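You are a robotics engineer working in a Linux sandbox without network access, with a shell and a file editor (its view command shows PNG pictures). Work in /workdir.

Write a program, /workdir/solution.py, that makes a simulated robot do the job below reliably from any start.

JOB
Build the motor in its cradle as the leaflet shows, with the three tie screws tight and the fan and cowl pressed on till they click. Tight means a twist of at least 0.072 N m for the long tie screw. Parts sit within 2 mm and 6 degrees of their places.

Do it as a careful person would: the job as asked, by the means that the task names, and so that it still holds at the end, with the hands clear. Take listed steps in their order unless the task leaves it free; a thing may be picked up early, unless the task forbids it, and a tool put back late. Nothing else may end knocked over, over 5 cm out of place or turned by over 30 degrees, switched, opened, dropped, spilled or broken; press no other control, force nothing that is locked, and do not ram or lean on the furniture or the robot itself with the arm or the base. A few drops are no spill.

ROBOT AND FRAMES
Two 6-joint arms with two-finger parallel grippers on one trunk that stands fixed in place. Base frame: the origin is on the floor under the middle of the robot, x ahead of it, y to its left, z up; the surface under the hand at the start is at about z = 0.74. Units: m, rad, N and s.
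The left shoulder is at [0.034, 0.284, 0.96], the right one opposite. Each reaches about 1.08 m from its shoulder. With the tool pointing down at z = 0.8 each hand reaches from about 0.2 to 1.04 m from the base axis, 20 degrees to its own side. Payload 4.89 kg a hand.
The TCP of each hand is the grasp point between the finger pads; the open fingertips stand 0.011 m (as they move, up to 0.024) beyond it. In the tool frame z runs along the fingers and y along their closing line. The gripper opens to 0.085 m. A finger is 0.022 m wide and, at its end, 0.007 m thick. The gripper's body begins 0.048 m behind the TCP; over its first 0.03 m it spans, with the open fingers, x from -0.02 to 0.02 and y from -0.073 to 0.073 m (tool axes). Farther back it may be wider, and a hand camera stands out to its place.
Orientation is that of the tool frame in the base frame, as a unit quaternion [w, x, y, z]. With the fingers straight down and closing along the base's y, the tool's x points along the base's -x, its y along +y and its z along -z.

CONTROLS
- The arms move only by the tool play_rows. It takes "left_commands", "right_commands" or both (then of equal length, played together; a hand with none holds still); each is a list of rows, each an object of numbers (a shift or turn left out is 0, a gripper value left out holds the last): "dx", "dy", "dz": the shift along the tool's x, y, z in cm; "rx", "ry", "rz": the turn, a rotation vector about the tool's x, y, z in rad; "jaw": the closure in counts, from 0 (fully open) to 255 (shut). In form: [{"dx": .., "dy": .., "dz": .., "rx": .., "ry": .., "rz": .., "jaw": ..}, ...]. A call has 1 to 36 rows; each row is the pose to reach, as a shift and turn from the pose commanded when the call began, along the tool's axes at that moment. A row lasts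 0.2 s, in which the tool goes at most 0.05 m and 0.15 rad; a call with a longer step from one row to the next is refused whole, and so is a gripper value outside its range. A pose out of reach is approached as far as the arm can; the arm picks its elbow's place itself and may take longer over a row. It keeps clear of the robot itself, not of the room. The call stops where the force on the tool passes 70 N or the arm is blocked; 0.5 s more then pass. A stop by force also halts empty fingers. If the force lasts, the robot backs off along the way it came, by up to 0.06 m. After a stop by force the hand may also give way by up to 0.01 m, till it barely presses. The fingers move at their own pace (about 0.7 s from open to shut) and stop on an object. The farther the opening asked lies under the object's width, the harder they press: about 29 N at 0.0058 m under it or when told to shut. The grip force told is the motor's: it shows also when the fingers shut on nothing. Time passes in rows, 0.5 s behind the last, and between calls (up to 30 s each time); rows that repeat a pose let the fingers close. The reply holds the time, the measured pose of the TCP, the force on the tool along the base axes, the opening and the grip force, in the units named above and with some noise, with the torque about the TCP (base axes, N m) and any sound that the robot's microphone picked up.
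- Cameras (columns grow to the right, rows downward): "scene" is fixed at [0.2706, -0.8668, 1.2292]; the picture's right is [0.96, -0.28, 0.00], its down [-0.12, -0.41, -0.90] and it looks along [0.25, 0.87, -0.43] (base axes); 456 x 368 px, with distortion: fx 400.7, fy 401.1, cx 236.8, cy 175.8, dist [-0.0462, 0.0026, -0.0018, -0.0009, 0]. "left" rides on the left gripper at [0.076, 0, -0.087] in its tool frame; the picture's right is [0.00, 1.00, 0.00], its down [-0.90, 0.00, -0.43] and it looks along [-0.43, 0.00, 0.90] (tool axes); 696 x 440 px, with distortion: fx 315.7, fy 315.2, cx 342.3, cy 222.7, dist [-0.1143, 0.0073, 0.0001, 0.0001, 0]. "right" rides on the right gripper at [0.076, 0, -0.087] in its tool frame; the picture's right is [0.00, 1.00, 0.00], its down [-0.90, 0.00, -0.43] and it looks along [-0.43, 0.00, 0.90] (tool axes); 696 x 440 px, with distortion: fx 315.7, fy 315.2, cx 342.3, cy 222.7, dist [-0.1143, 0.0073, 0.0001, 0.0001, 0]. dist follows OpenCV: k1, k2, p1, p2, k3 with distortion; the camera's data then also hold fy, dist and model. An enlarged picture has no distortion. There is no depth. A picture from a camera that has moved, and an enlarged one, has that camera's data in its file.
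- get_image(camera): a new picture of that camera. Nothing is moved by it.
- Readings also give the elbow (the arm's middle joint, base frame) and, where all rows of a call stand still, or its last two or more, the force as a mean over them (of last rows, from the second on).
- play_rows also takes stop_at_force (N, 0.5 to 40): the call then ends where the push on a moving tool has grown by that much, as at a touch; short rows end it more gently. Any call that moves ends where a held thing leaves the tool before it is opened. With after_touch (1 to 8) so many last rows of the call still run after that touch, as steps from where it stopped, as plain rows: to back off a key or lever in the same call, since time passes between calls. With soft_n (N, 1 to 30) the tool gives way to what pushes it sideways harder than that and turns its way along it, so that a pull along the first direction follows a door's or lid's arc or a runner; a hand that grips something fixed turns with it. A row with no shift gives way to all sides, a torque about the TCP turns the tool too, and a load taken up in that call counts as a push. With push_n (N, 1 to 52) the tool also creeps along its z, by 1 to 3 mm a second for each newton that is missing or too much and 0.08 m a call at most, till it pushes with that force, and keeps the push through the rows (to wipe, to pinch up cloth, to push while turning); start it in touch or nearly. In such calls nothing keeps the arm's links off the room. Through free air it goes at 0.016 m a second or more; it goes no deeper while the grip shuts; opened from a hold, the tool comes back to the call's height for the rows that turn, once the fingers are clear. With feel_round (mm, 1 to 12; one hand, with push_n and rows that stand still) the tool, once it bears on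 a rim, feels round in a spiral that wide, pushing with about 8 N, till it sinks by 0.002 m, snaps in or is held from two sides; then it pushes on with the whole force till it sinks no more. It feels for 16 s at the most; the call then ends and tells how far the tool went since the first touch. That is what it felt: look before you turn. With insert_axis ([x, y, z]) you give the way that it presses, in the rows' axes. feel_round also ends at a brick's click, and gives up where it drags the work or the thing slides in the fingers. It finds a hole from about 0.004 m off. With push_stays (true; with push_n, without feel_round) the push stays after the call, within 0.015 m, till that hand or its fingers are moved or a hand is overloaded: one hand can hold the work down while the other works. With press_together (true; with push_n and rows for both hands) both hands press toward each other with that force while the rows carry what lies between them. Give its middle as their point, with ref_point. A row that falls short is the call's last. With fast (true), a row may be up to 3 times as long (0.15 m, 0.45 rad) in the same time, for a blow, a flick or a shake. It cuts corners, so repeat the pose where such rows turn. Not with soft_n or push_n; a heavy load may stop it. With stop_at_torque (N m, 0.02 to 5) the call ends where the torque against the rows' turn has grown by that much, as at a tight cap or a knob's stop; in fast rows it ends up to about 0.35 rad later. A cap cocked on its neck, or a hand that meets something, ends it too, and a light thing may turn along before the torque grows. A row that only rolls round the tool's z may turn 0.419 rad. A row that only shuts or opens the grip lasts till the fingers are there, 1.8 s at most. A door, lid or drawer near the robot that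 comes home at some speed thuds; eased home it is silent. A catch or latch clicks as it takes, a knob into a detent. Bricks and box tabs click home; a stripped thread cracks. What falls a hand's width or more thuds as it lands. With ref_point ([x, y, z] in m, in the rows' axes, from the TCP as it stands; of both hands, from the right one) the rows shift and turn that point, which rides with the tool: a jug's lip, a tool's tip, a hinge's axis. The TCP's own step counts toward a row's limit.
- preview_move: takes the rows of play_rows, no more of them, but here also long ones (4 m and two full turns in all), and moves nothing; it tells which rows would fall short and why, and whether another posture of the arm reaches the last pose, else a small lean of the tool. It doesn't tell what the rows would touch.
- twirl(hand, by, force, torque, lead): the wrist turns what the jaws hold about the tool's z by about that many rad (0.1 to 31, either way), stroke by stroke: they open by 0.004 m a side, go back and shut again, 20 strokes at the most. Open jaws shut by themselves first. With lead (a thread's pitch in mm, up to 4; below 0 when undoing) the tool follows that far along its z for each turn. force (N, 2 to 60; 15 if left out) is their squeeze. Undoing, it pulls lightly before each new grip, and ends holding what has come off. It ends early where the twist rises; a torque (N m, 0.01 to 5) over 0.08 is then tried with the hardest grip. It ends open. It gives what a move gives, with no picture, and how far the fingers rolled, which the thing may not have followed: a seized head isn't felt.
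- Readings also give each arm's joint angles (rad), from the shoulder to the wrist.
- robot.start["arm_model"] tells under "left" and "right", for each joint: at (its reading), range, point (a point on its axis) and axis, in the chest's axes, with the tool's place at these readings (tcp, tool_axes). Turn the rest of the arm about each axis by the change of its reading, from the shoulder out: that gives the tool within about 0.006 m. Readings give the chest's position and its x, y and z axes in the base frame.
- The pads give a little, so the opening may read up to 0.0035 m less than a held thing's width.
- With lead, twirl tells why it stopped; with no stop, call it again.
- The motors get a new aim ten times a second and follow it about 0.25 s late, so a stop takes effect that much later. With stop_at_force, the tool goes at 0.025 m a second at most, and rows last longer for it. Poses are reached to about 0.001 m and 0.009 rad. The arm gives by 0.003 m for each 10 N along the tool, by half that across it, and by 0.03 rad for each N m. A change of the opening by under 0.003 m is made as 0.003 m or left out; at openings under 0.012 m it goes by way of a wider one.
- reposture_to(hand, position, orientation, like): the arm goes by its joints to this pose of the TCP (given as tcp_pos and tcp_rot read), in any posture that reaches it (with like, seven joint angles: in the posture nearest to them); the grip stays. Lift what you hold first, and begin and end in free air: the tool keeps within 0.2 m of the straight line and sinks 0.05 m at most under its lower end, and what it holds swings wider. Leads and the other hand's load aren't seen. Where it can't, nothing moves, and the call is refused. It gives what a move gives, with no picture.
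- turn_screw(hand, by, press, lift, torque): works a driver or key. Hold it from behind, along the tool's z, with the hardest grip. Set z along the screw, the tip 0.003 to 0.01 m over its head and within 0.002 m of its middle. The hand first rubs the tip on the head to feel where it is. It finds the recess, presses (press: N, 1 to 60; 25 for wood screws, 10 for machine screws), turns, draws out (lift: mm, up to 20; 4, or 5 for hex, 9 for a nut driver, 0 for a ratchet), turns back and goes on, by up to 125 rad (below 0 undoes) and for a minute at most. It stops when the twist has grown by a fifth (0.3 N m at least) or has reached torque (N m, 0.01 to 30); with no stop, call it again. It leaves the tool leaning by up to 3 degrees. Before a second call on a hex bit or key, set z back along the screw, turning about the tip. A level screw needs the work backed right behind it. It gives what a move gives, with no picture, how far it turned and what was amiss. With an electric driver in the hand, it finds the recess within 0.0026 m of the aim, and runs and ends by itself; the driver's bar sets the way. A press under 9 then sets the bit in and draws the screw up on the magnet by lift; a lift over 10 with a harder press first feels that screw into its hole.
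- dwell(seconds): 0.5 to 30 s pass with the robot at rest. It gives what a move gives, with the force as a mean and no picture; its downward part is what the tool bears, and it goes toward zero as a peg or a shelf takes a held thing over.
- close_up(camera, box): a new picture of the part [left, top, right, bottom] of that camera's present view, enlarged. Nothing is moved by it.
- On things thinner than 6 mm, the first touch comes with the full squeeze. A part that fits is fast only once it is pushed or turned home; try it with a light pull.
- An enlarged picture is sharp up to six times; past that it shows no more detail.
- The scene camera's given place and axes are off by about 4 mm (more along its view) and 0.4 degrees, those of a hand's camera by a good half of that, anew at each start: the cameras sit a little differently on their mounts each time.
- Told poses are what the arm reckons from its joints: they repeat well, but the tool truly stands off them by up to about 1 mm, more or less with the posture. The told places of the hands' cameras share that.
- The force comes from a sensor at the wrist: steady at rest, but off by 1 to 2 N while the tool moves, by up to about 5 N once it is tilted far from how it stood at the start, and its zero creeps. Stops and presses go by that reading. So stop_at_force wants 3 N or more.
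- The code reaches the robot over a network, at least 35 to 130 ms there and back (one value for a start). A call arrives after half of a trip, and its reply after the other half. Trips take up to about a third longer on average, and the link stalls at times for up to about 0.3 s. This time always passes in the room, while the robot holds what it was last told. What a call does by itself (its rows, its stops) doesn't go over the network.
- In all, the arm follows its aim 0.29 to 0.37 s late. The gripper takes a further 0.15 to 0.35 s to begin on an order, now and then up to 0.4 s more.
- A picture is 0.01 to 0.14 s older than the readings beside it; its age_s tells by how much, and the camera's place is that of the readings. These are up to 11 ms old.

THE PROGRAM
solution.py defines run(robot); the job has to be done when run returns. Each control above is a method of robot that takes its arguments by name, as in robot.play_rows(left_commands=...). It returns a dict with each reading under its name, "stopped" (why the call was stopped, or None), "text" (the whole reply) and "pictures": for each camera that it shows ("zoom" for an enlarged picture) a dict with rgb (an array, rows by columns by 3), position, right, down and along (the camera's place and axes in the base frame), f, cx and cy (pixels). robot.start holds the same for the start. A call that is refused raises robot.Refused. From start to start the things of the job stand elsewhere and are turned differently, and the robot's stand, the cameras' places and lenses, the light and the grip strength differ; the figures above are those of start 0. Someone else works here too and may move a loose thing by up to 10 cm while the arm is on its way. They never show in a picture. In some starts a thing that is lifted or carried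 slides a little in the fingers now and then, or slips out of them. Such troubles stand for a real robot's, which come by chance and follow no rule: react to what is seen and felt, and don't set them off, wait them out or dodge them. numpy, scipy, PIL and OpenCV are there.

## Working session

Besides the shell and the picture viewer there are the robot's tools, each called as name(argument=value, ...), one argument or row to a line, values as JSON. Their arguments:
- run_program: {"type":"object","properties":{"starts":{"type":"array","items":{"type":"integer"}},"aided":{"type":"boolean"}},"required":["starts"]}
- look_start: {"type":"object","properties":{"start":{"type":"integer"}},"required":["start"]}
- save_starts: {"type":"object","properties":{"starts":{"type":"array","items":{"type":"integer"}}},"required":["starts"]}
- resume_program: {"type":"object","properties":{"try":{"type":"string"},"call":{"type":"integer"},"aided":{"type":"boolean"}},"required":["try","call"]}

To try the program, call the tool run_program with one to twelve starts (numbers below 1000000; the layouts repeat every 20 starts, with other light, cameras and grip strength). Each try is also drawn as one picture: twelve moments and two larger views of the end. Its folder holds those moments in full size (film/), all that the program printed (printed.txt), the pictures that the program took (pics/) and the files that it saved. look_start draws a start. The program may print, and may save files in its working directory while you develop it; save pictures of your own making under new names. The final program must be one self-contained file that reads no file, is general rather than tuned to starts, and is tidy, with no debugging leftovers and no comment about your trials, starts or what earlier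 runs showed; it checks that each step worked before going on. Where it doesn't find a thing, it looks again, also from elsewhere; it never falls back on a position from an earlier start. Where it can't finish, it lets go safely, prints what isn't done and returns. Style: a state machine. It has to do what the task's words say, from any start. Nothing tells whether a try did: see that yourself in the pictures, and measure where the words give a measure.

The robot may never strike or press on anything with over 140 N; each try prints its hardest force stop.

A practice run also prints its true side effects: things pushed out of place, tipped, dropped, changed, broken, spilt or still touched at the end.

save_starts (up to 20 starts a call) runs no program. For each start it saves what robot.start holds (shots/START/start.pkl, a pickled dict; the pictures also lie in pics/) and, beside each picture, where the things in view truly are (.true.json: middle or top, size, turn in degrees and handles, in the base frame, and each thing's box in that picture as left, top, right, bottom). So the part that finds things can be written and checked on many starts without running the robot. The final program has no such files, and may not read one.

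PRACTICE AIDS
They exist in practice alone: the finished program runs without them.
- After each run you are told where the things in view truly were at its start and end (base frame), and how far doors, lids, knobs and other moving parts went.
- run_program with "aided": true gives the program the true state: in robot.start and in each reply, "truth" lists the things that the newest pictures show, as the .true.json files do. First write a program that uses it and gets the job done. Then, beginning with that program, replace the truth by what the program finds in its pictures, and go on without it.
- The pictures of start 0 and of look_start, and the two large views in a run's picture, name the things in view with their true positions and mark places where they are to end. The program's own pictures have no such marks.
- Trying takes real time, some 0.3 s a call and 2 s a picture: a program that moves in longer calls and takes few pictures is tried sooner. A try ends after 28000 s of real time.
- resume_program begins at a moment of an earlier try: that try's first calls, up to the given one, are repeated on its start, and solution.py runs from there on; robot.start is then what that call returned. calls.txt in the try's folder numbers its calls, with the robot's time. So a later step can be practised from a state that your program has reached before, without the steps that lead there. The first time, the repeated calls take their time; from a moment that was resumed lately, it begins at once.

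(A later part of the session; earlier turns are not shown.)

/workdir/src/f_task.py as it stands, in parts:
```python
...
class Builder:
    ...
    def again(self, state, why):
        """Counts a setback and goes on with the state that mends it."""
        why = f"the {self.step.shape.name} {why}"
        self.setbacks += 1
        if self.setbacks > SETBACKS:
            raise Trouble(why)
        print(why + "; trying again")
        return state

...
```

```bash
cd /workdir; ls runs | tail -9; python3 dev/sl.py 039_start1 "choose tie screw" "choose seal" | sed -e 's/; trying again//g; s/the tie screw //g' | cut -c1-2600
```

```text
038_start40
039_start1
039_start11
039_start12
039_start3
039_start6
039_start7
039_start8
039_start9

[choose tie screw 209] [sight 210] m040 shield .70 [locate 213] m041 screw .40 d(0.2 -1.8 -0.0) m042 screw .37 [grip 217] [carry 221] !! INJECT tie screw 0.3 !! has slipped out of the fingers [search 223] m043 screw .08 d(-2.1 0.3 -0.2) change m044 [230] exam m045 0.68 at (517.0 -43.0 3.9) tilt 88 truth off [-2  0  1] t88 y171
[choose tie screw 239] [sight 240] m046 shield .69 [locate 244] astray right 0 y-99 l12 at (517.0 -43.0 3.9) tilt 88 truth off [-2  0  1] t88 y171 [grip 246] #248 (516.4 -50.8 25.6) w18.7 STOP #250 (516.4 -51.4 30.2) w0.0 the held thing left the tool;  !! didn't come between the fingers [search 252] change m047 [190] exam m048 0.74 at (525.6 -44.1 3.0) tilt 88 truth off [-1  1  0] t88 y-17
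[choose tie screw 262] [sight 263] m049 shield .71 [locate 267] astray right 0 y-106 l0 at (525.6 -44.1 3.0) tilt 88 truth off [-1  1  0] t88 y-17 [grip 269] #271 (524.2 -49.6 23.9) w19.6 STOP [present 274] [offer 276] m050 screw .40 d(-1.7 1.1 -2.7) [locate 284] astray left top y22 l0 at (341.2 -129.1 254.6) tilt 0 truth off [-1  1  1] t0 y2 [grip 286] [carry 294] [insert 295] [press 302] #306 (490.2 25.0 145.6) w0.0 STOP [check 307]
[choose tie screw 309] [sight 311] m051 shield .69 [locate 314] m052 screw .38 d(0.7 -2.3 0.0) m053 screw .37 [grip 318] [carry 323] !! INJECT tie screw 0.5 !! has slipped out of the fingers [search 325] m054 screw .09 d(5.8 -3.9 0.4) change m055 [248] exam m056 0.52 at (472.0 -61.5 3.2) tilt 83 truth off [ 0 -1 -4] t80 y-151
[choose tie screw 341] [sight 343] m057 shield .69 [locate 347] astray left 0 y-83 l-20 at (472.0 -61.5 3.2) tilt 83 truth off [ 0 -1 -4] t80 y-151 [grip 349] #351 (474.3 -67.0 26.5) w18.7 STOP [present 354] [offer 356] m058 screw .38 d(1.4 6.7 1.0) [locate 364] astray right top y-22 l0 at (341.3 133.2 315.3) tilt 0 truth off [-2  0  2] t3 y43 [grip 366] [carry 373] [insert 374] #379 (435.1 57.1 186.5) w8.8 STOP T:screw (437 56 146) y64 t2 !! doesn't go in [carry 381] m059 shield .69 [insert 383] [press 387] #391 (436.0 59.1 145.0) w0.0 STOP [check 392]
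[choose tie screw 394] [sight 395] m060 shield .68 [locate 398] m061 screw .38 d(0.7 -2.1 0.0) m062 screw .37 [grip 402] [carry 406] !! INJECT tie screw 0.7 !! has slipped out of the fingers [search 408] m063 screw .08 d(-2.6 -0.1 -0.2) change m064 [187] exam m065 0.29 at (461.9 -37.6 8.0) tilt 95 truth off [  7   4 -16] t47 y35
[choose tie screw 424] [sight 426] m066 shield .71 [locate 430] astray right 3 y54 l12 at (461.9 -37.6 8.0) tilt 95 truth off [  7   4 -16] t47 y35 [grip 432] #434 (452.1 -51.2 30.7) w15.6 STOP !! didn't come between the fingers [search 438] change m067 [286] exam m068 0.43 at (471.3 -46.2 7.9) tilt 79 truth off [-1  0  0] t80 y-42
[choose tie screw 448] [sight 453] m069 shield .68 [locate 457] #458 (437.9 37.0 150.5) w19.1 stops so far: 1, the hardest at 70 N | the force on the tool passed i T:shield (462 24 105) y-90 t0 #459 (462.4 -59.3 53.8) w19.1 stops so far: 1, the hardest at 70 N T:rotor (455 25 80) y-88 t0 astray left 0 y-123 l-23 at (471.3 -46.2 7.9) tilt 79 truth off [-1  0  0] t80 y-42 [grip 459] #460 (462.4 -59.3 54.0) w19.1 stops so far: 1, the hardest at 70 N #461 (466.7 -51.6 30.8) w19.1 stops so far: 1, the hardest at 70 N | STOP #462 (467.6 -50.7 31.9) w19.1 stops so far: 1, the hardest at 70 N #463 (467.8 -51.5 33.8) w0.0 stops so far: 1, the hardest at 70 N T:screw (473 -47 7) y-43 t80 #464 (467.7 -51.5 34.1) w18.7 stops so far: 1, the hardest at 70 N T:screw (474 -47 7) y-36 t80 #465 (462.5 -58.4 53.7) w18.7 stops so far: 1, the hardest at 70 N !! didn't come between the fingers [search 465] #466 (462.1 -58.1 114.3) w18.7 stops so far: 1, the hardest at 70 N #467 (381.4 580.3 379.8) w18.7 stops so far: 1, the hardest at 70 N #468 (474.1 25.4 209.0) w84.5 stops so far: 1, the hardest at 70 N change m070 [282] #472 (478.2 -50.0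 182.9) w84.5 stops so far: 1, the hardest at 70 N #475 (452.4 -109.6 154.8) w84.5 stops so far: 1, the hardest at 70 N exam m071 0.48 at (473.2 -48.3 7.5) tilt 82 truth off [-1 -1  1] t80 y-36 #477 (379.3 -580.0 379.7) w84.5 stops so far: 1, the hardest at 70 N #478 (481.9 -46.7 287.8) w85.1 stops so far: 1, the hardest at 70 N change m072 [] #480 (360.2 239.4 380.5) w85.1 stops so far: 1, the hardest at 70 N change m073 [] #482 (379.9 579.8 380.4) w85.1 stops so far: 1, the hardest at 70 N #483 (359.7 -240.2 380.0) w84.5 stops so far: 1, the hardest at 70 N change m074 [] #485 (450.3 -199.6 399.4) w84.5 stops so far: 1, the hardest at 70 N change m075 [] #487 (380.0 -580.2 379.4) w84.5 stops so far: 1, the hardest at 70 N #488 (451.1 200.3 400.0) w85.1 stops so far: 1, the hardest at 70 N change m076 [] #490 (400.2 379.8 360.6) w85.1 stops so far: 1, the hardest at 70 N change m077 [] #492 (380.2 580.6 380.0) w85.1 stops so far: 1, the hardest at 70 N #493 (399.6 -380.0 359.9) w84.5 stops so far: 1, the hardest at 70 N change m078 [] #495 (399.1 -79.9 359.8) w84.5 stops so far: 1, the hardest at 70 N change m079 [] #497 (380.0 -580.3 379.6) w84.5 stops so far: 1, the hardest at 70 N #498 (400.2 79.8 360.5) w85.1 stops so far: 1, the hardest at 70 N change m080 []
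[choose tie screw 499] #500 (380.2 580.1 379.2) w85.1 stops so far: 1, the hardest at 70 N [sight 501] #502 (380.0 -580.2 379.6) w84.5 stops so far: 1, the hardest at 70 N #503 (473.4 24.9 211.4) w85.1 stops so far: 1, the hardest at 70 N m081 shield .71 #505 (380.7 580.1 379.7) w85.1 stops so far: 1, the hardest at 70 N [locate 505] #506 (455.5 -74.0 103.6) w19.1 stops so far: 1, the hardest at 70 N #507 (466.2 -58.1 52.6) w19.1 stops so far: 1, the hardest at 70 N astray right 0 y-123 l-20 at (473.2 -48.3 7.5) tilt 82 truth off [-1 -1  1] t80 y-36 [grip 507] #508 (466.2 -58.1 52.7) w19.1 stops so far: 1, the hardest at 70 N #509 (470.2 -52.6 30.0) w19.1 stops so far: 1, the hardest at 70 N | STOP #510 (470.1 -51.3 31.0) w19.1 stops so far: 1, the hardest at 70 N #511 (470.8 -52.3 33.3) w0.0 stops so far: 1, the hardest at 70 N T:screw (476 -48 7) y-22 t80 #512 (470.8 -52.4 33.5) w18.7 stops so far: 1, the hardest at 70 N T:screw (476 -48 7) y-17 t80 #513 (466.5 -58.5 52.5) w18.7 stops so far: 1, the hardest at 70 N !! didn't come between the fingers [search 513] #514 (466.7 -58.6 112.4) w18.7 stops so far: 1, the hardest at 70 N #515 (474.5 25.7 210.5) w84.7 stops so far: 1, the hardest at 70 N change m082 [299] #519 (480.2 -49.7 183.4) w84.7 stops so far: 1, the hardest at 70 N #522 (454.7 -109.8 155.3) w84.7 stops so far: 1, the hardest at 70 N exam m083 0.47 at (475.2 -48.5 8.4) tilt 79 truth off [-1 -1  1] t80 y-17 #524 (484.2 -48.5 286.7) w84.7 stops so far: 1, the hardest at 70 N change m084 [] #526 (360.8 -239.8 379.7) w84.7 stops so far: 1, the hardest at 70 N change m085 [] #528 (381.0 -580.2 379.4) w84.7 stops so far: 1, the hardest at 70 N #529 (358.7 240.2 380.4) w85.1 stops so far: 1, the hardest at 70 N change m086 [] #531 (449.2 199.7 399.9) w85.1 stops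 so far: 1, the hardest at 70 N change m087 [47] #533 (380.3 580.3 379.9) w85.1 stops so far: 1, the hardest at 70 N #534 (450.4 -199.5 399.7) w84.7 stops so far: 1, the hardest at 70 N change m088 [] #536 (400.0 -380.2 359.8) w84.7 stops so far: 1, the hardest at 70 N change m089 [] #538 (380.9 -580.1 379.7) w84.7 stops so far: 1, the hardest at 70 N #539 (399.8 380.1 360.3) w85.1 stops so far: 1, the hardest at 70 N change m090 [58] #541 (399.9 79.8 359.8) w85.1 stops so far: 1, the hardest at 70 N change m091 [] #543 (379.3 580.0 380.1) w85.1 stops so far: 1, the hardest at 70 N #544 (399.9 -80.0 360.2) w84.7 stops so far: 1, the hardest at 70 N change m092 []
[choose tie screw 545] [sight 546] #547 (380.7 -580.6 380.1) w84.7 stops so far: 1, the hardest at 70 N #548 (474.6 25.8 209.7) w85.1 stops so far: 1, the hardest at 70 N m093 shield .70 #550 (379.8 580.5 379.8) w85.1 stops so far: 1, the hardest at 70 N [locate 550] #551 (453.9 -77.4 101.7) w18.7 stops so far: 1, the hardest at 70 N #552 (465.2 -60.2 53.5) w18.7 stops so far: 1, the hardest at 70 N astray right 0 y-122 l-23 at (475.2 -48.5 8.4) tilt 79 truth off [-1 -1  1] t80 y-17 [grip 552] #553 (466.3 -60.2 53.5) w18.7 stops so far: 1, the hardest at 70 N #554 (470.6 -53.6 29.3) w18.7 stops so far: 1, the hardest at 70 N | STOP #555 (470.6 -52.6 30.4) w18.7 stops so far: 1, the hardest at 70 N #556 (471.0 -53.2 33.4) w0.0 stops so far: 1, the hardest at 70 N T:screw (476 -47 8) y7 t80 #557 (471.0 -53.3 33.6) w18.7 stops so far: 1, the hardest at 70 N T:screw (479 -49 7) y138 t80 #558 (466.2 -60.4 53.0) w18.7 stops so far: 1, the hardest at 70 N !! didn't come between the fingers [search 558] #559 (466.0 -60.8 113.0) w18.7 stops so far: 1, the hardest at 70 N #560 (474.3 25.2 210.3) w85.1 stops so far: 1, the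 hardest at 70 N change m094 [264] #564 (481.8 -51.2 183.7) w85.1 stops so far: 1, the hardest at 70 N #567 (456.6 -111.0 155.5) w85.1 stops so far: 1, the hardest at 70 N exam m095 0.47 at (477.9 -49.3 7.9) tilt 79 truth off [-1  0  1] t80 y138 #569 (485.0 -48.8 286.9) w85.1 stops so far: 1, the hardest at 70 N change m096 [] #571 (359.7 -239.9 379.6) w85.1 stops so far: 1, the hardest at 70 N change m097 [] #573 (379.6 -580.4 379.1) w85.1 stops so far: 1, the hardest at 70 N #574 (360.9 239.9 378.7) w85.1 stops so far: 1, the hardest at 70 N change m098 [] #576 (451.4 200.0 399.1) w85.1 stops so far: 1, the hardest at 70 N change m099 [48] #578 (380.0 580.0 379.7) w85.1 stops so far: 1, the hardest at 70 N #579 (450.0 -199.9 399.8) w85.1 stops so far: 1, the hardest at 70 N change m100 [] #581 (399.7 -380.0 359.8) w85.1 stops so far: 1, the hardest at 70 N change m101 [] #583 (379.4 -580.3 380.6) w85.1 stops so far: 1, the hardest at 70 N #584 (400.1 379.6 359.8) w85.1 stops so far: 1, the hardest at 70 N change m102 [] #586 (399.9 79.8 359.9) w85.1 stops so far: 1, the hardest at 70 N change m103 [] #588 (379.6 580.0 379.1) w85.1 stops so far: 1, the hardest at 70 N #589 (400.6 -79.5 359.8) w85.1 stops so far: 1, the hardest at 70 N change m104 [] !! isn't to be found [search 590] #591 (401.5 -80.2 419.5) w85.1 stops so far: 1, the hardest at 70 N #592 (474.8 25.3 210.0) w85.1 stops so far: 1, the hardest at 70 N change m105 [269] #596 (481.1 -
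```

```bash
cd /workdir; wc src/*.py; cat dev/cfg.py; cat dev/build.sh; cat src/a_head.py src/b_shape.py src/b_table.py
```

```text
  104   398  3104 src/a_head.py
  133   942  6850 src/b_shape.py
   68   644  4929 src/b_table.py
  424  3012 23829 src/c_vision.py
  151   838  7251 src/d_arm.py
  128   855  6456 src/e_bench.py
  817  5294 45215 src/f_task.py
 1825 11983 97634 total
PLAN = {1: {6: ('c', .3), 7: ('c', .5), 8: ('c', .7)},
        3: {6: ('c', .4), 7: ('c', .85), 11: ('c', .75), 12: ('c', .75)},
        6: {6: ('c', .6), 8: ('c', .25), 10: ('c', .8), 11: ('c', .6)},
        7: {3: ('c', .4), 7: ('c', .35), 9: ('c', .4)},
        8: {1: ('c', .75), 4: ('c', .8), 8: ('c', .55), 12: ('c', .65)},
        9: {5: ('c', .7), 6: ('c', .75), 9: ('c', .7)},
        11: {2: ('c', .75), 3: ('c', .7), 7: ('c', .65), 11: ('c', .85)},
        12: {0: ('c', .75), 6: ('c', .45), 8: ('c', .8), 10: ('c', .7)}}
LIMIT = {None: 2400}
NO_TIGHTEN = []
#!/bin/bash
# usage: build.sh [extra files]  -> solution.py
cd /workdir; cat src/[a-z]_*.py "$@" > solution.py
"""Builds the small motor in its cradle as the leaflet shows.

The hand cameras find every part by fitting its edges.  A state machine takes
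the parts in the leaflet's order; each step looks again before it grips, checks
the part in the fingers, sets it by feel and checks the result in a picture.
"""
import re
from itertools import product

import cv2
import numpy as np
from scipy.spatial.transform import Rotation

MM = 1e-3
DEG = np.pi / 180
UP = np.array([0.0, 0.0, 1.0])
DOWN = np.diag([-1.0, 1.0, -1.0])             # tool axes with the fingers straight down
TABLE = 0.74                                  # the table's height as told; calibration refines it
FINEST = 7.5 / MM                             # pixels to the metre that a picture is enlarged to at most
WORK_AREA = np.array([[0.15, -0.6], [0.76, 0.6]])     # where things are looked for
FALL_AREA = np.array([[0.26, -0.52], [0.65, 0.52]])   # where a fallen part can be picked up


# ------------------------------------------------------------------ geometry

def turn(vector):
    return Rotation.from_rotvec(vector).as_matrix()


def turn_vector(matrix):
    return Rotation.from_matrix(matrix).as_rotvec()


def yawed(angle):
    return turn(UP * angle)


def wrap(angle, period=2 * np.pi):
    return (angle + period / 2) % period - period / 2


def unit(vector):
    return vector / np.maximum(np.linalg.norm(vector, axis=-1, keepdims=True), 1e-12)


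def norm(vector):
    return float(np.linalg.norm(vector))


def within(area, points):
    return np.all((points[..., :2] > area[0]) & (points[..., :2] < area[1]), axis=-1)


class Pose:
    """A place p and axes R."""

    def __init__(self, p=(0, 0, 0), R=None):
        self.p = np.array(p, float)
        self.R = np.eye(3) if R is None else np.array(R, float)

    def __mul__(self, other):
        return Pose(self.at(other.p), self.R @ other.R)

    def inverse(self):
        return Pose(-self.R.T @ self.p, self.R.T)

    def at(self, points):
        return np.asarray(points, float) @ self.R.T + self.p

    def local(self, points):
        return (np.asarray(points, float) - self.p) @ self.R

    def moved(self, shift):
        return Pose(self.p + shift, self.R)

    def raised(self, height):
        return self.moved(UP * height)

    @property
    def yaw(self):
        return float(np.arctan2(self.R[1, 0], self.R[0, 0]))

    @property
    def tilt(self):
        return float(np.arccos(np.clip(self.R[2, 2], -1, 1)))


def swing(start, end):
    """The shortest turn from one direction to another."""
    axis = np.cross(start, end)
    return turn(unit(axis) * np.arctan2(norm(axis), start @ end))


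def swung(pose, pivot, axis):
    """The pose, swung about a point of its own till its z runs along an axis."""
    axes = swing(pose.R[:, 2], axis) @ pose.R
    return Pose(pose.at(pivot) - axes @ pivot, axes)


def arch(heights):
    """The lowest curve over the heights that bends only downward."""
    places = np.arange(len(heights))
    return np.max([np.interp(places, [a, b], heights[[a, b]], 0, 0) for a in places for b in places[a:]], axis=0)


# -------------------------------------------------------------------- shapes

class Shape:
    """The edges and solids of a thing, given in mm about its axis, z up from its foot.

    Its first top rings show from above.  It looks the same after a turn by period degrees (0: by any turn).
    It waits on the table, or in a stand: a shape whose own foot is sunk below the thing's.
    With lobes, its rings swell by these shares twice and four times a turn.
    A fit of it can be trusted from the score sure on.  A reversible one is the same upside down.
    """

    def __init__(self, name, radius=0, height=0, top=0, period=0, stand=None, sunk=0, lobes=(0, 0), sure=0.4,
                 reversible=False):
        self.sure, self.reversible = sure, reversible
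        self.name, self.radius, self.height, self.lobes = name, radius * MM, height * MM, lobes
        self.top, self.period, self.stand, self.sunk = top, period * DEG, stand, sunk * MM
        self.middle, self.slender = UP * self.height / 2, height > 3 * radius
        self.rings, self.lines, self.walls, self.tubes, self.boxes = [], [], [], [], []

    @staticmethod
    def spots(at):
        """The axis itself, or the places (distance, first angle, count) evenly round it."""
        if at is None:
            return [(0.0, 0.0)]
        distance, first, count = at
        angles = first * DEG + np.arange(count) * 2 * np.pi / count
        return list(zip(distance * np.cos(angles), distance * np.sin(angles)))

    def ring(self, *radius_heights, at=None, arc=(0, 360)):
        for radius, z in radius_heights:
            for x, y in self.spots(at):
                phase = np.arctan2(y, x)
                self.rings.append((x * MM, y * MM, radius * MM, z * MM, phase + arc[0] * DEG, phase + arc[1] * DEG))
        return self

    def line(self, *corners, count=1):
        """A chain of straight edges, repeated count times round the axis."""
        for k in range(count):
            chain = np.array(corners, float) * MM @ yawed(2 * np.pi * k / count).T
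            self.lines += zip(chain[:-1], chain[1:])
        return self

    def tube(self, inner, outer, foot, top, at=None, wall=True):
        """A solid that hides what is behind it; with wall, its contour is an edge."""
        for x, y in self.spots(at):
            self.tubes.append(np.array([x, y, inner, outer, foot, top]) * MM)
            if wall:
                self.wall((outer, foot), (outer, top), at=(np.hypot(x, y), np.arctan2(y, x) / DEG, 1))
        return self

    def wall(self, lower, upper, at=None):
        for x, y in self.spots(at):
            self.walls.append(np.array([x, y, *lower, *upper]) * MM)
        return self

    def box(self, low, high, count=1):
        for k in range(count):
            self.boxes.append((np.array(low) * MM, np.array(high) * MM, yawed(2 * np.pi * k / count)))
        return self

    def hull(self, pose):
        """Points that span the thing at a pose."""
        return pose.at([[x, y, z] for x, y in self.spots((self.radius, 0, 12))
                        for z in np.linspace(0, self.height, 2 + int(self.height / 0.03))])

    def resting(self, axes):
        """How high its middle is over a level that it rests on with these axes."""
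        up = axes[2]
        return -min(up @ ([x, y, z] - self.middle) - outer * norm(up[:2])
                    for x, y, _, outer, *ends in self.tubes for z in ends)

    def turns(self, pose):
        """The pose with every yaw that needs a try of its own."""
        count = max(1, round(self.period / (3 * DEG)))
        return [Pose(pose.p, pose.R @ yawed(self.period * (k - count // 2) / count)) for k in range(count)]

    def rim(self, angles):
        swell = 1 + self.lobes[0] * np.cos(2 * angles) + self.lobes[1] * np.cos(4 * angles)
        return np.column_stack([swell * np.cos(angles), swell * np.sin(angles), 0 * angles])

    def edges(self, eye, spacing):
        """Points along all edges as seen from eye, their directions and their edges' numbers."""
        points, tangents = [], []
        for x, y, radius, z, first, last in self.rings:
            count = int((last - first) * max(radius / spacing, 2.6))
            angles = first + (np.arange(count) + 0.5) / count * (last - first)
            rim = self.rim(angles)
            points.append(radius * rim + [x, y, z])
            tangents.append(unit(self.rim(angles + 1e-3) - rim))
        lines = list(self.lines)
        for x, y, r0, z0, r1, z1 in self.walls:
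            away = np.hypot(eye[0] - x, eye[1] - y)
            graze = (r0 + (eye[2] - z0) * (r1 - r0) / (z1 - z0)) / max(away, 1e-6)
            for side in (-1, 1) if abs(graze) < 0.8 else ():
                angle = np.arctan2(eye[1] - y, eye[0] - x) + side * np.arccos(graze)
                cos, sin = np.cos(angle), np.sin(angle)
                lines.append((np.array([x + r0 * cos, y + r0 * sin, z0]), np.array([x + r1 * cos, y + r1 * sin, z1])))
        for start, end in lines:
            seen = norm(np.cross(end - start, unit(start - eye)))
            count = max(1, int(seen / spacing))
            points.append(start + np.outer((np.arange(count) + 0.5) / count, end - start))
            tangents.append(np.tile(unit(end - start), (count, 1)))
        tags = np.repeat(np.arange(len(points)), [len(p) for p in points])
        return np.vstack(points), np.vstack(tangents), tags

    def hides(self, points, eye, skin=0.35 * MM):
        """Which points have one of the solids between themselves and the eye."""
        ray = unit(eye - points) + 1e-9
        flat = np.sum(ray[:, :2] ** 2, 1)
        hidden = np.zeros(len(points), bool)

        def crossings(offset, radius):
            middle = -np.sum(offset * ray[:, :2], 1) / flat
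            half = np.sqrt(np.maximum(middle ** 2 - (np.sum(offset ** 2, 1) - radius ** 2) / flat, 0))
            return middle - half, middle + half

        for x, y, inner, outer, foot, top in self.tubes:
            low, high = (foot + skin - points[:, 2]) / ray[:, 2], (top - skin - points[:, 2]) / ray[:, 2]
            enter, leave = crossings(points[:, :2] - [x, y], outer - skin)
            enter = np.maximum(np.maximum(enter, np.minimum(low, high)), 0)
            leave = np.minimum(leave, np.maximum(low, high))
            depth = np.maximum(leave - enter, 0)
            if inner:
                first, last = crossings(points[:, :2] - [x, y], inner + skin)
                depth -= np.maximum(np.minimum(leave, last) - np.maximum(enter, first), 0)
            hidden |= depth > skin
        for low, high, axes in self.boxes:
            start, way = points @ axes, ray @ axes + 1e-9
            a, b = (low + skin - start) / way, (high - skin - start) / way
            hidden |= np.maximum(a, b).min(1) - np.maximum(np.minimum(a, b).max(1), 0) > skin
        return hidden


BOSSES, PINS = (38, 0, 3), (38, 60, 3)        # where the screws and the cradle's pins stand

FAR_SIDE = (Shape("room left to the leaflet and what else stands behind the work")
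            .box((660, -700, 0), (900, 700, 100)).box((700, -700, 0), (900, 700, 160))
            .box((740, -700, 0), (900, 700, 215)).box((780, -700, 0), (900, 700, 270)))
PLATE = (Shape("cradle's plate", 80, 6)
         .box((-56, -61, 0), (56, 61, 6)).tube(0, 5, 6, 10, at=(69, 48, 2)).tube(0, 5, 6, 10, at=(69, 132, 2)))
STAND = Shape("rotor stand", 26, 42).box((-17, -17, 0), (17, 17, 42)).box((-15, -29, 0), (15, 29, 4))
RACK = Shape("screw rack", 22, 36).box((-13, -13, 0), (13, 13, 36)).box((-12, -25, 0), (12, 25, 4))
HOLDER = (Shape("screwdriver holder", 19, 74, sure=0.3)
          .ring((4.2, 74)).line((13, -11, 74), (13, 11, 74), count=4)
          .box((-13, -13, 0), (13, 13, 74)).box((-12, -25, 0), (12, 25, 4)))
CRADLE = (Shape("cradle", 46, 46, top=2, period=120, stand=PLATE)
          .ring((45.7, 33.4), (26.25, 33.6)).tube(26, 46, 6, 34)
          .ring((3.15, 43.3), (1, 45.7), at=PINS).tube(0, 3.15, 34, 43.3, at=PINS))
FLANGE = (Shape("flange", 46, 24, top=4, period=120)
          .ring((45.55, 9.8), (30.35, 14), (14.05, 22), (5.5, 15), (16.1, 21.8), (6.48, 16), (13.05, 21), (29.2, 12.8))
          .ring((46, 4.5), (32.05, 10.3))
          .ring((5.85, 23.8), (4.8, 24), (2.6, 21.7), at=BOSSES).ring((3.65, 9.6), at=PINS)
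          .tube(5.5, 46, 4, 10).tube(29.2, 32, 10, 13.8, wall=False).tube(5.5, 16.4, 10, 16, wall=False)
          .tube(13.1, 16.4, 10, 22).tube(3.6, 6.1, 10, 24, at=BOSSES))
BEARING = (Shape("bearing", 13, 8, top=3, reversible=True)
           .ring((12.5, 8), (10.92, 8), (7.18, 8), (5.6, 8), (12.94, 0.4)).tube(5.1, 13, 0, 8))
STATOR = (Shape("stator", 29, 66, top=2, reversible=True)
          .ring((25.85, 65.6), (28.8, 65), (29, 61.2), (29, 0.1), (26.2, 60.5), (29, 4.8), (25.85, 0.4))
          .tube(26, 29, 0, 66).tube(16, 26, 12, 54, wall=False))
ROTOR = (Shape("rotor", 15.5, 130, top=2, stand=STAND, sunk=5, sure=0.3)
         .ring((13.6, 75.5), (14.5, 74), (14.6, 71.5), (3.2, 130), (4.45, 128.3), (4.5, 123.6), (6.8, 88.5))
         .ring((15.3, 45), (14, 41.5), (3.8, 0.3)).tube(0, 4, 0.3, 30).tube(0, 5, 30, 41.5)
         .tube(0, 15.4, 45, 70).tube(0, 14.3, 41.5, 75.5, wall=False).tube(0, 7, 75.5, 88.5)
         .tube(0, 4.95, 88.5, 97.5).tube(0, 4.5, 97.5, 128.3))
SHIELD = (Shape("end shield", 44, 37, top=4, period=120)
          .ring((5.45, 36.8), (22.76, 30.05), (24.67, 30.05), (17.0, 36.7), (25.7, 29))
          .ring((2.56, 25.4), at=BOSSES).ring((5.88, 26), at=BOSSES, arc=(-47, 47))
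          .line((42, 4.3, 26), (21.8, 23.2, 26), count=3).line((42, -4.3, 26), (21.8, -23.2, 26), count=3)
          .tube(5.4, 17.2, 26, 37).tube(22.7, 25.8, 26, 29.6, wall=False).tube(5.4, 32, 20, 26, wall=False)
          .tube(2.6, 6, 0, 26, at=BOSSES).box((20, -13, 20), (33, 13, 26), count=3))
SCREW = (Shape("tie screw", 4.5, 67, top=2, stand=RACK, sunk=3, sure=0.24)
         .ring((3.25, 67), (4.35, 65.9), (4.4, 62.5), (2.2, 0.4)).tube(0, 4.4, 62.5, 66.5).tube(0, 2.4, 0.4, 62.5))
SEAL = (Shape("seal", 10, 9, top=3, reversible=True)
        .ring((10, 8.15), (9.2, 9), (5.46, 9), (4.64, 8.15), (10, 0.8), (4.64, 0.85)).tube(4.7, 10, 0, 9))
FAN = (Shape("fan", 23, 13, top=3, period=45)
       .ring((22.96, 1.8), (8, 12.85), (4.63, 13)).tube(4.7, 8, 0, 13, wall=False).tube(4.7, 23, 0, 1.8, wall=False)
       .line((8, 0.8, 12), (22.8, 0.8, 12), (22.8, -0.8, 12), (8, -0.8, 12), count=8)
       .box((8, -0.8, 0), (22.8, 0.8, 12), count=8))
COWL = (Shape("cowl", 29, 40, top=4, period=45)
        .ring((23.96, 40), (20.88, 39.9), (19.14, 39.9), (15.87, 39.9), (14.13, 39.9), (10.85, 39.9), (29, 0))
        .line((6, 0.8, 39.9), (24, 0.8, 39.9), count=8).line((6, -0.8, 39.9), (24, -0.8, 39.9), count=8)
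        .tube(0, 29, 0, 36).tube(0, 27, 36, 39.9, wall=False))
DRIVER = (Shape("screwdriver", 17, 206, top=1, period=180, stand=HOLDER, sunk=2, lobes=(0.027, -0.045),
                sure=0.35)
          .ring((15.8, 200), (15.8, 190), (12, 128), (12.3, 108))
          .tube(0, 2.9, 8, 100).tube(0, 11.3, 102, 135, wall=False).tube(0, 15, 135, 204, wall=False))


def fingertip_reach(opening):
    """How far the fingertips stand beyond the TCP."""
    return float(np.interp(opening / MM, [0, 10, 18, 28, 38, 52, 65, 85],
                           [23.9, 24.0, 24.1, 23.6, 22.5, 20.2, 17.3, 10.7])) * MM


def fingers(opening):
    """The two fingers and the palm in the tool frame, a little larger than they are."""
    inner, tip = opening / 2 / MM - 0.5, fingertip_reach(opening) / MM + 1
    return (Shape("fingers").box((-12, inner, tip - 39), (12, inner + 9, tip), count=2)
            .box((-12, inner, tip - 39), (12, inner + 16, tip - 6), count=2)
            .box((-21, inner, -60), (21, 74, tip - 38), count=2).box((-20, -45, -90), (20, 45, -50)))
```

```bash
cd /workdir; cat src/d_arm.py
```

```text
# ----------------------------------------------------------------------- arm

def tool(position, yaw=0.0, pitch=0.0):
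    """A tool pose with the fingers down, turned by yaw and leaned forward by pitch."""
    return Pose(position, yawed(yaw) @ turn([0, -pitch, 0]) @ DOWN)


def fingertips(point, opening, yaw, pitch=0.0):
    """The tool pose that has the middle between its fingertips at a point."""
    return tool(point, yaw, pitch) * Pose(-UP * fingertip_reach(opening))


def heading(pose):
    """The yaw of a tool pose."""
    return float(np.arctan2(-pose.R[0, 1], pose.R[1, 1]))


def jaw_count(opening):
    return float(np.interp(opening / MM, [0, 10.4, 18.4, 28.4, 38.4, 52.4, 65.3, 85.2],
                           [255, 225, 200, 170, 140, 100, 60, 0]))


class Arm:
    """One arm with its hand and camera, moved by absolute poses."""

    def __init__(self, robot, side):
        self.robot, self.side, self.sign = robot, side, 1 if side == "left" else -1
        self.clicks = 0                                            # how many it has heard
        self.take(robot.start)
        self.aim = self.pose
        self.lens = robot.start["pictures"][side]
        self.seat = self.pose.inverse() * View(self.lens).told     # the camera as told, in the tool frame
        self.mount = Pose()                                        # what calibration adds to that
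        self.table, self.tint = TABLE, None                        # the table as this arm and camera find it
        self.middles = []                                          # how far aside the camera has seen held parts

    def take(self, reply):
        w, x, y, z = reply[self.side + "_tcp_rot"]
        self.pose = Pose(reply[self.side + "_tcp_pos"], Rotation.from_quat([x, y, z, w]).as_matrix())
        self.opening, self.squeeze = reply[self.side + "_gripper_width"], reply[self.side + "_finger_force"]
        self.stopped = reply["stopped"] or ("out of reach" if "out of reach" in reply["text"] else None)
        self.clicks += bool(re.search("heard:.*(snap|click)", reply["text"]))

    def mirrored(self, place):
        """The upright hand's pose at a place that is given for the left arm."""
        return tool(np.multiply(place, [1, self.sign, 1]))

    def commands(self, poses, jaw=None):
        rows = []
        for pose in poses:
            step = self.aim.inverse() * pose
            values = np.r_[step.p * 100, turn_vector(step.R)].round(5).tolist()
            rows.append(dict(zip(("dx", "dy", "dz", "rx", "ry", "rz"), values)))
            if jaw is not None:
                rows[-1]["jaw"] = round(jaw)
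        return {self.side + "_commands": rows}

    def reaches(self, *goals):
        poses = []
        for start, goal in zip((self.aim, *goals), goals):
            poses += self.line(start, goal, 1.0)[::-8][::-1]
        return "would fall short" not in self.robot.preview_move(**self.commands(poses))["text"]

    def play(self, poses, jaw=None, **options):
        """Goes through poses, one a row.  Returns whether the call ran to its end."""
        for first in range(0, len(poses), 36):
            start, batch = self.aim, poses[first:first + 36]
            self.take(self.robot.play_rows(**self.commands(batch, jaw), **options))
            self.aim = batch[-1]
            if self.stopped:
                way = unit(self.aim.p - start.p)
                on_line = Pose(start.p + way * (way @ (self.pose.p - start.p)), self.aim.R)
                self.aim = on_line if "row's line" in self.stopped else self.pose
                return False
        return True

    def line(self, start, end, step):
        """Poses from start to end; the yaw changes without passing the half turn."""
        first, last = heading(start), heading(end)
        lean = yawed(-first) @ start.R
        leaning = turn_vector(yawed(-last) @ end.R @ lean.T)
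        count = int(np.ceil(max(norm(end.p - start.p) / step, (abs(last - first) + norm(leaning)) / 0.14, 1)))
        return [Pose(start.p + (end.p - start.p) * t, yawed(first + (last - first) * t) @ turn(leaning * t) @ lean)
                for t in np.arange(1, count + 1) / count]

    def move(self, *goals, step=0.035, jaw=None, **options):
        """Goes through free air along straight lines."""
        poses = []
        for goal in goals:
            poses += self.line(poses[-1] if poses else self.aim, goal, step)
        arrived = self.play(poses + poses[-1:], jaw, **options)
        off = self.aim.inverse() * self.pose
        if arrived and norm(off.p) < 2 * MM and norm(turn_vector(off.R)) < 0.02:
            self.aim = self.aim * Pose(off.p * 0.2, turn(turn_vector(off.R) * 0.2))
        return arrived and norm(off.p) < 5 * MM

    def settle(self, goal, point=(0, 0, 0), within=0.75 * MM):
        """Nudges the aim till a point of the tool stands over where the goal pose has it."""
        for _ in range(3):
            miss = (goal.at(point) - self.pose.at(point)) * [1, 1, 0]
            if norm(miss) > within:
                self.play([self.aim.moved(0.7 * miss)] * 2)

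    def grip(self, opening):
        self.play([self.aim], jaw_count(opening))

    def rest(self, seconds=0.5):
        self.take(self.robot.dwell(seconds=seconds))

    def turn_screw(self, **options):
        """Works the driver for one call.  Returns how far it turned."""
        reply = self.robot.turn_screw(hand=self.side, **options)
        self.take(reply)
        self.aim = self.pose
        return abs(reply["turned"])

    def overview(self):
        view = self.picture([0, 0, *self.lens["rgb"].shape[1::-1]])
        view.tint = view.table_colour()
        return view

    def picture(self, box):
        reply = self.robot.close_up(camera=self.side, box=[int(value) for value in box])
        view = View(reply["pictures"]["zoom"], self.mount, self.tint)
        if self.tint is None:
            view.tint = self.tint = view.table_colour()
        view.blockers = [(fingers(self.opening), self.pose)]
        return view

    def look(self, points, margin=6 * MM):
        """An enlarged picture of the place where the points are."""
        local = (self.pose * self.seat * self.mount).local(np.atleast_2d(points))
        depth = np.maximum(local[:, 2:], 0.03)
        flat = local[:, :2] / depth
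        squared = np.minimum(np.sum(flat ** 2, 1, keepdims=True), 2)
        k1, k2 = self.lens["dist"][:2]
        uv = flat * (1 + k1 * squared + k2 * squared ** 2) * self.lens["f"] + [self.lens["cx"], self.lens["cy"]]
        pad = margin / depth * self.lens["f"]
        low, high = (uv - pad).min(0), (uv + pad).max(0)
        size = np.array(self.lens["rgb"].shape[1::-1])
        half = size / 2 * np.clip(max(*(high - low) / size, self.lens["f"] / depth.mean() / FINEST), 1 / 6, 1)
        middle = np.clip((low + high) / 2, half, size - half)
        return self.picture([*(middle - half), *(middle + half)])

    def viewpoint(self, target, distance, yaw, slant, pitch=0.0):
        """The tool pose whose camera sees the target from that far, along a ray slanted forward."""
        pose = tool(target, yaw, pitch)
        ray = yawed(yaw) @ [np.sin(slant), 0, -np.cos(slant)]
        return pose.moved(-ray * distance - pose.R @ self.seat.p)
```

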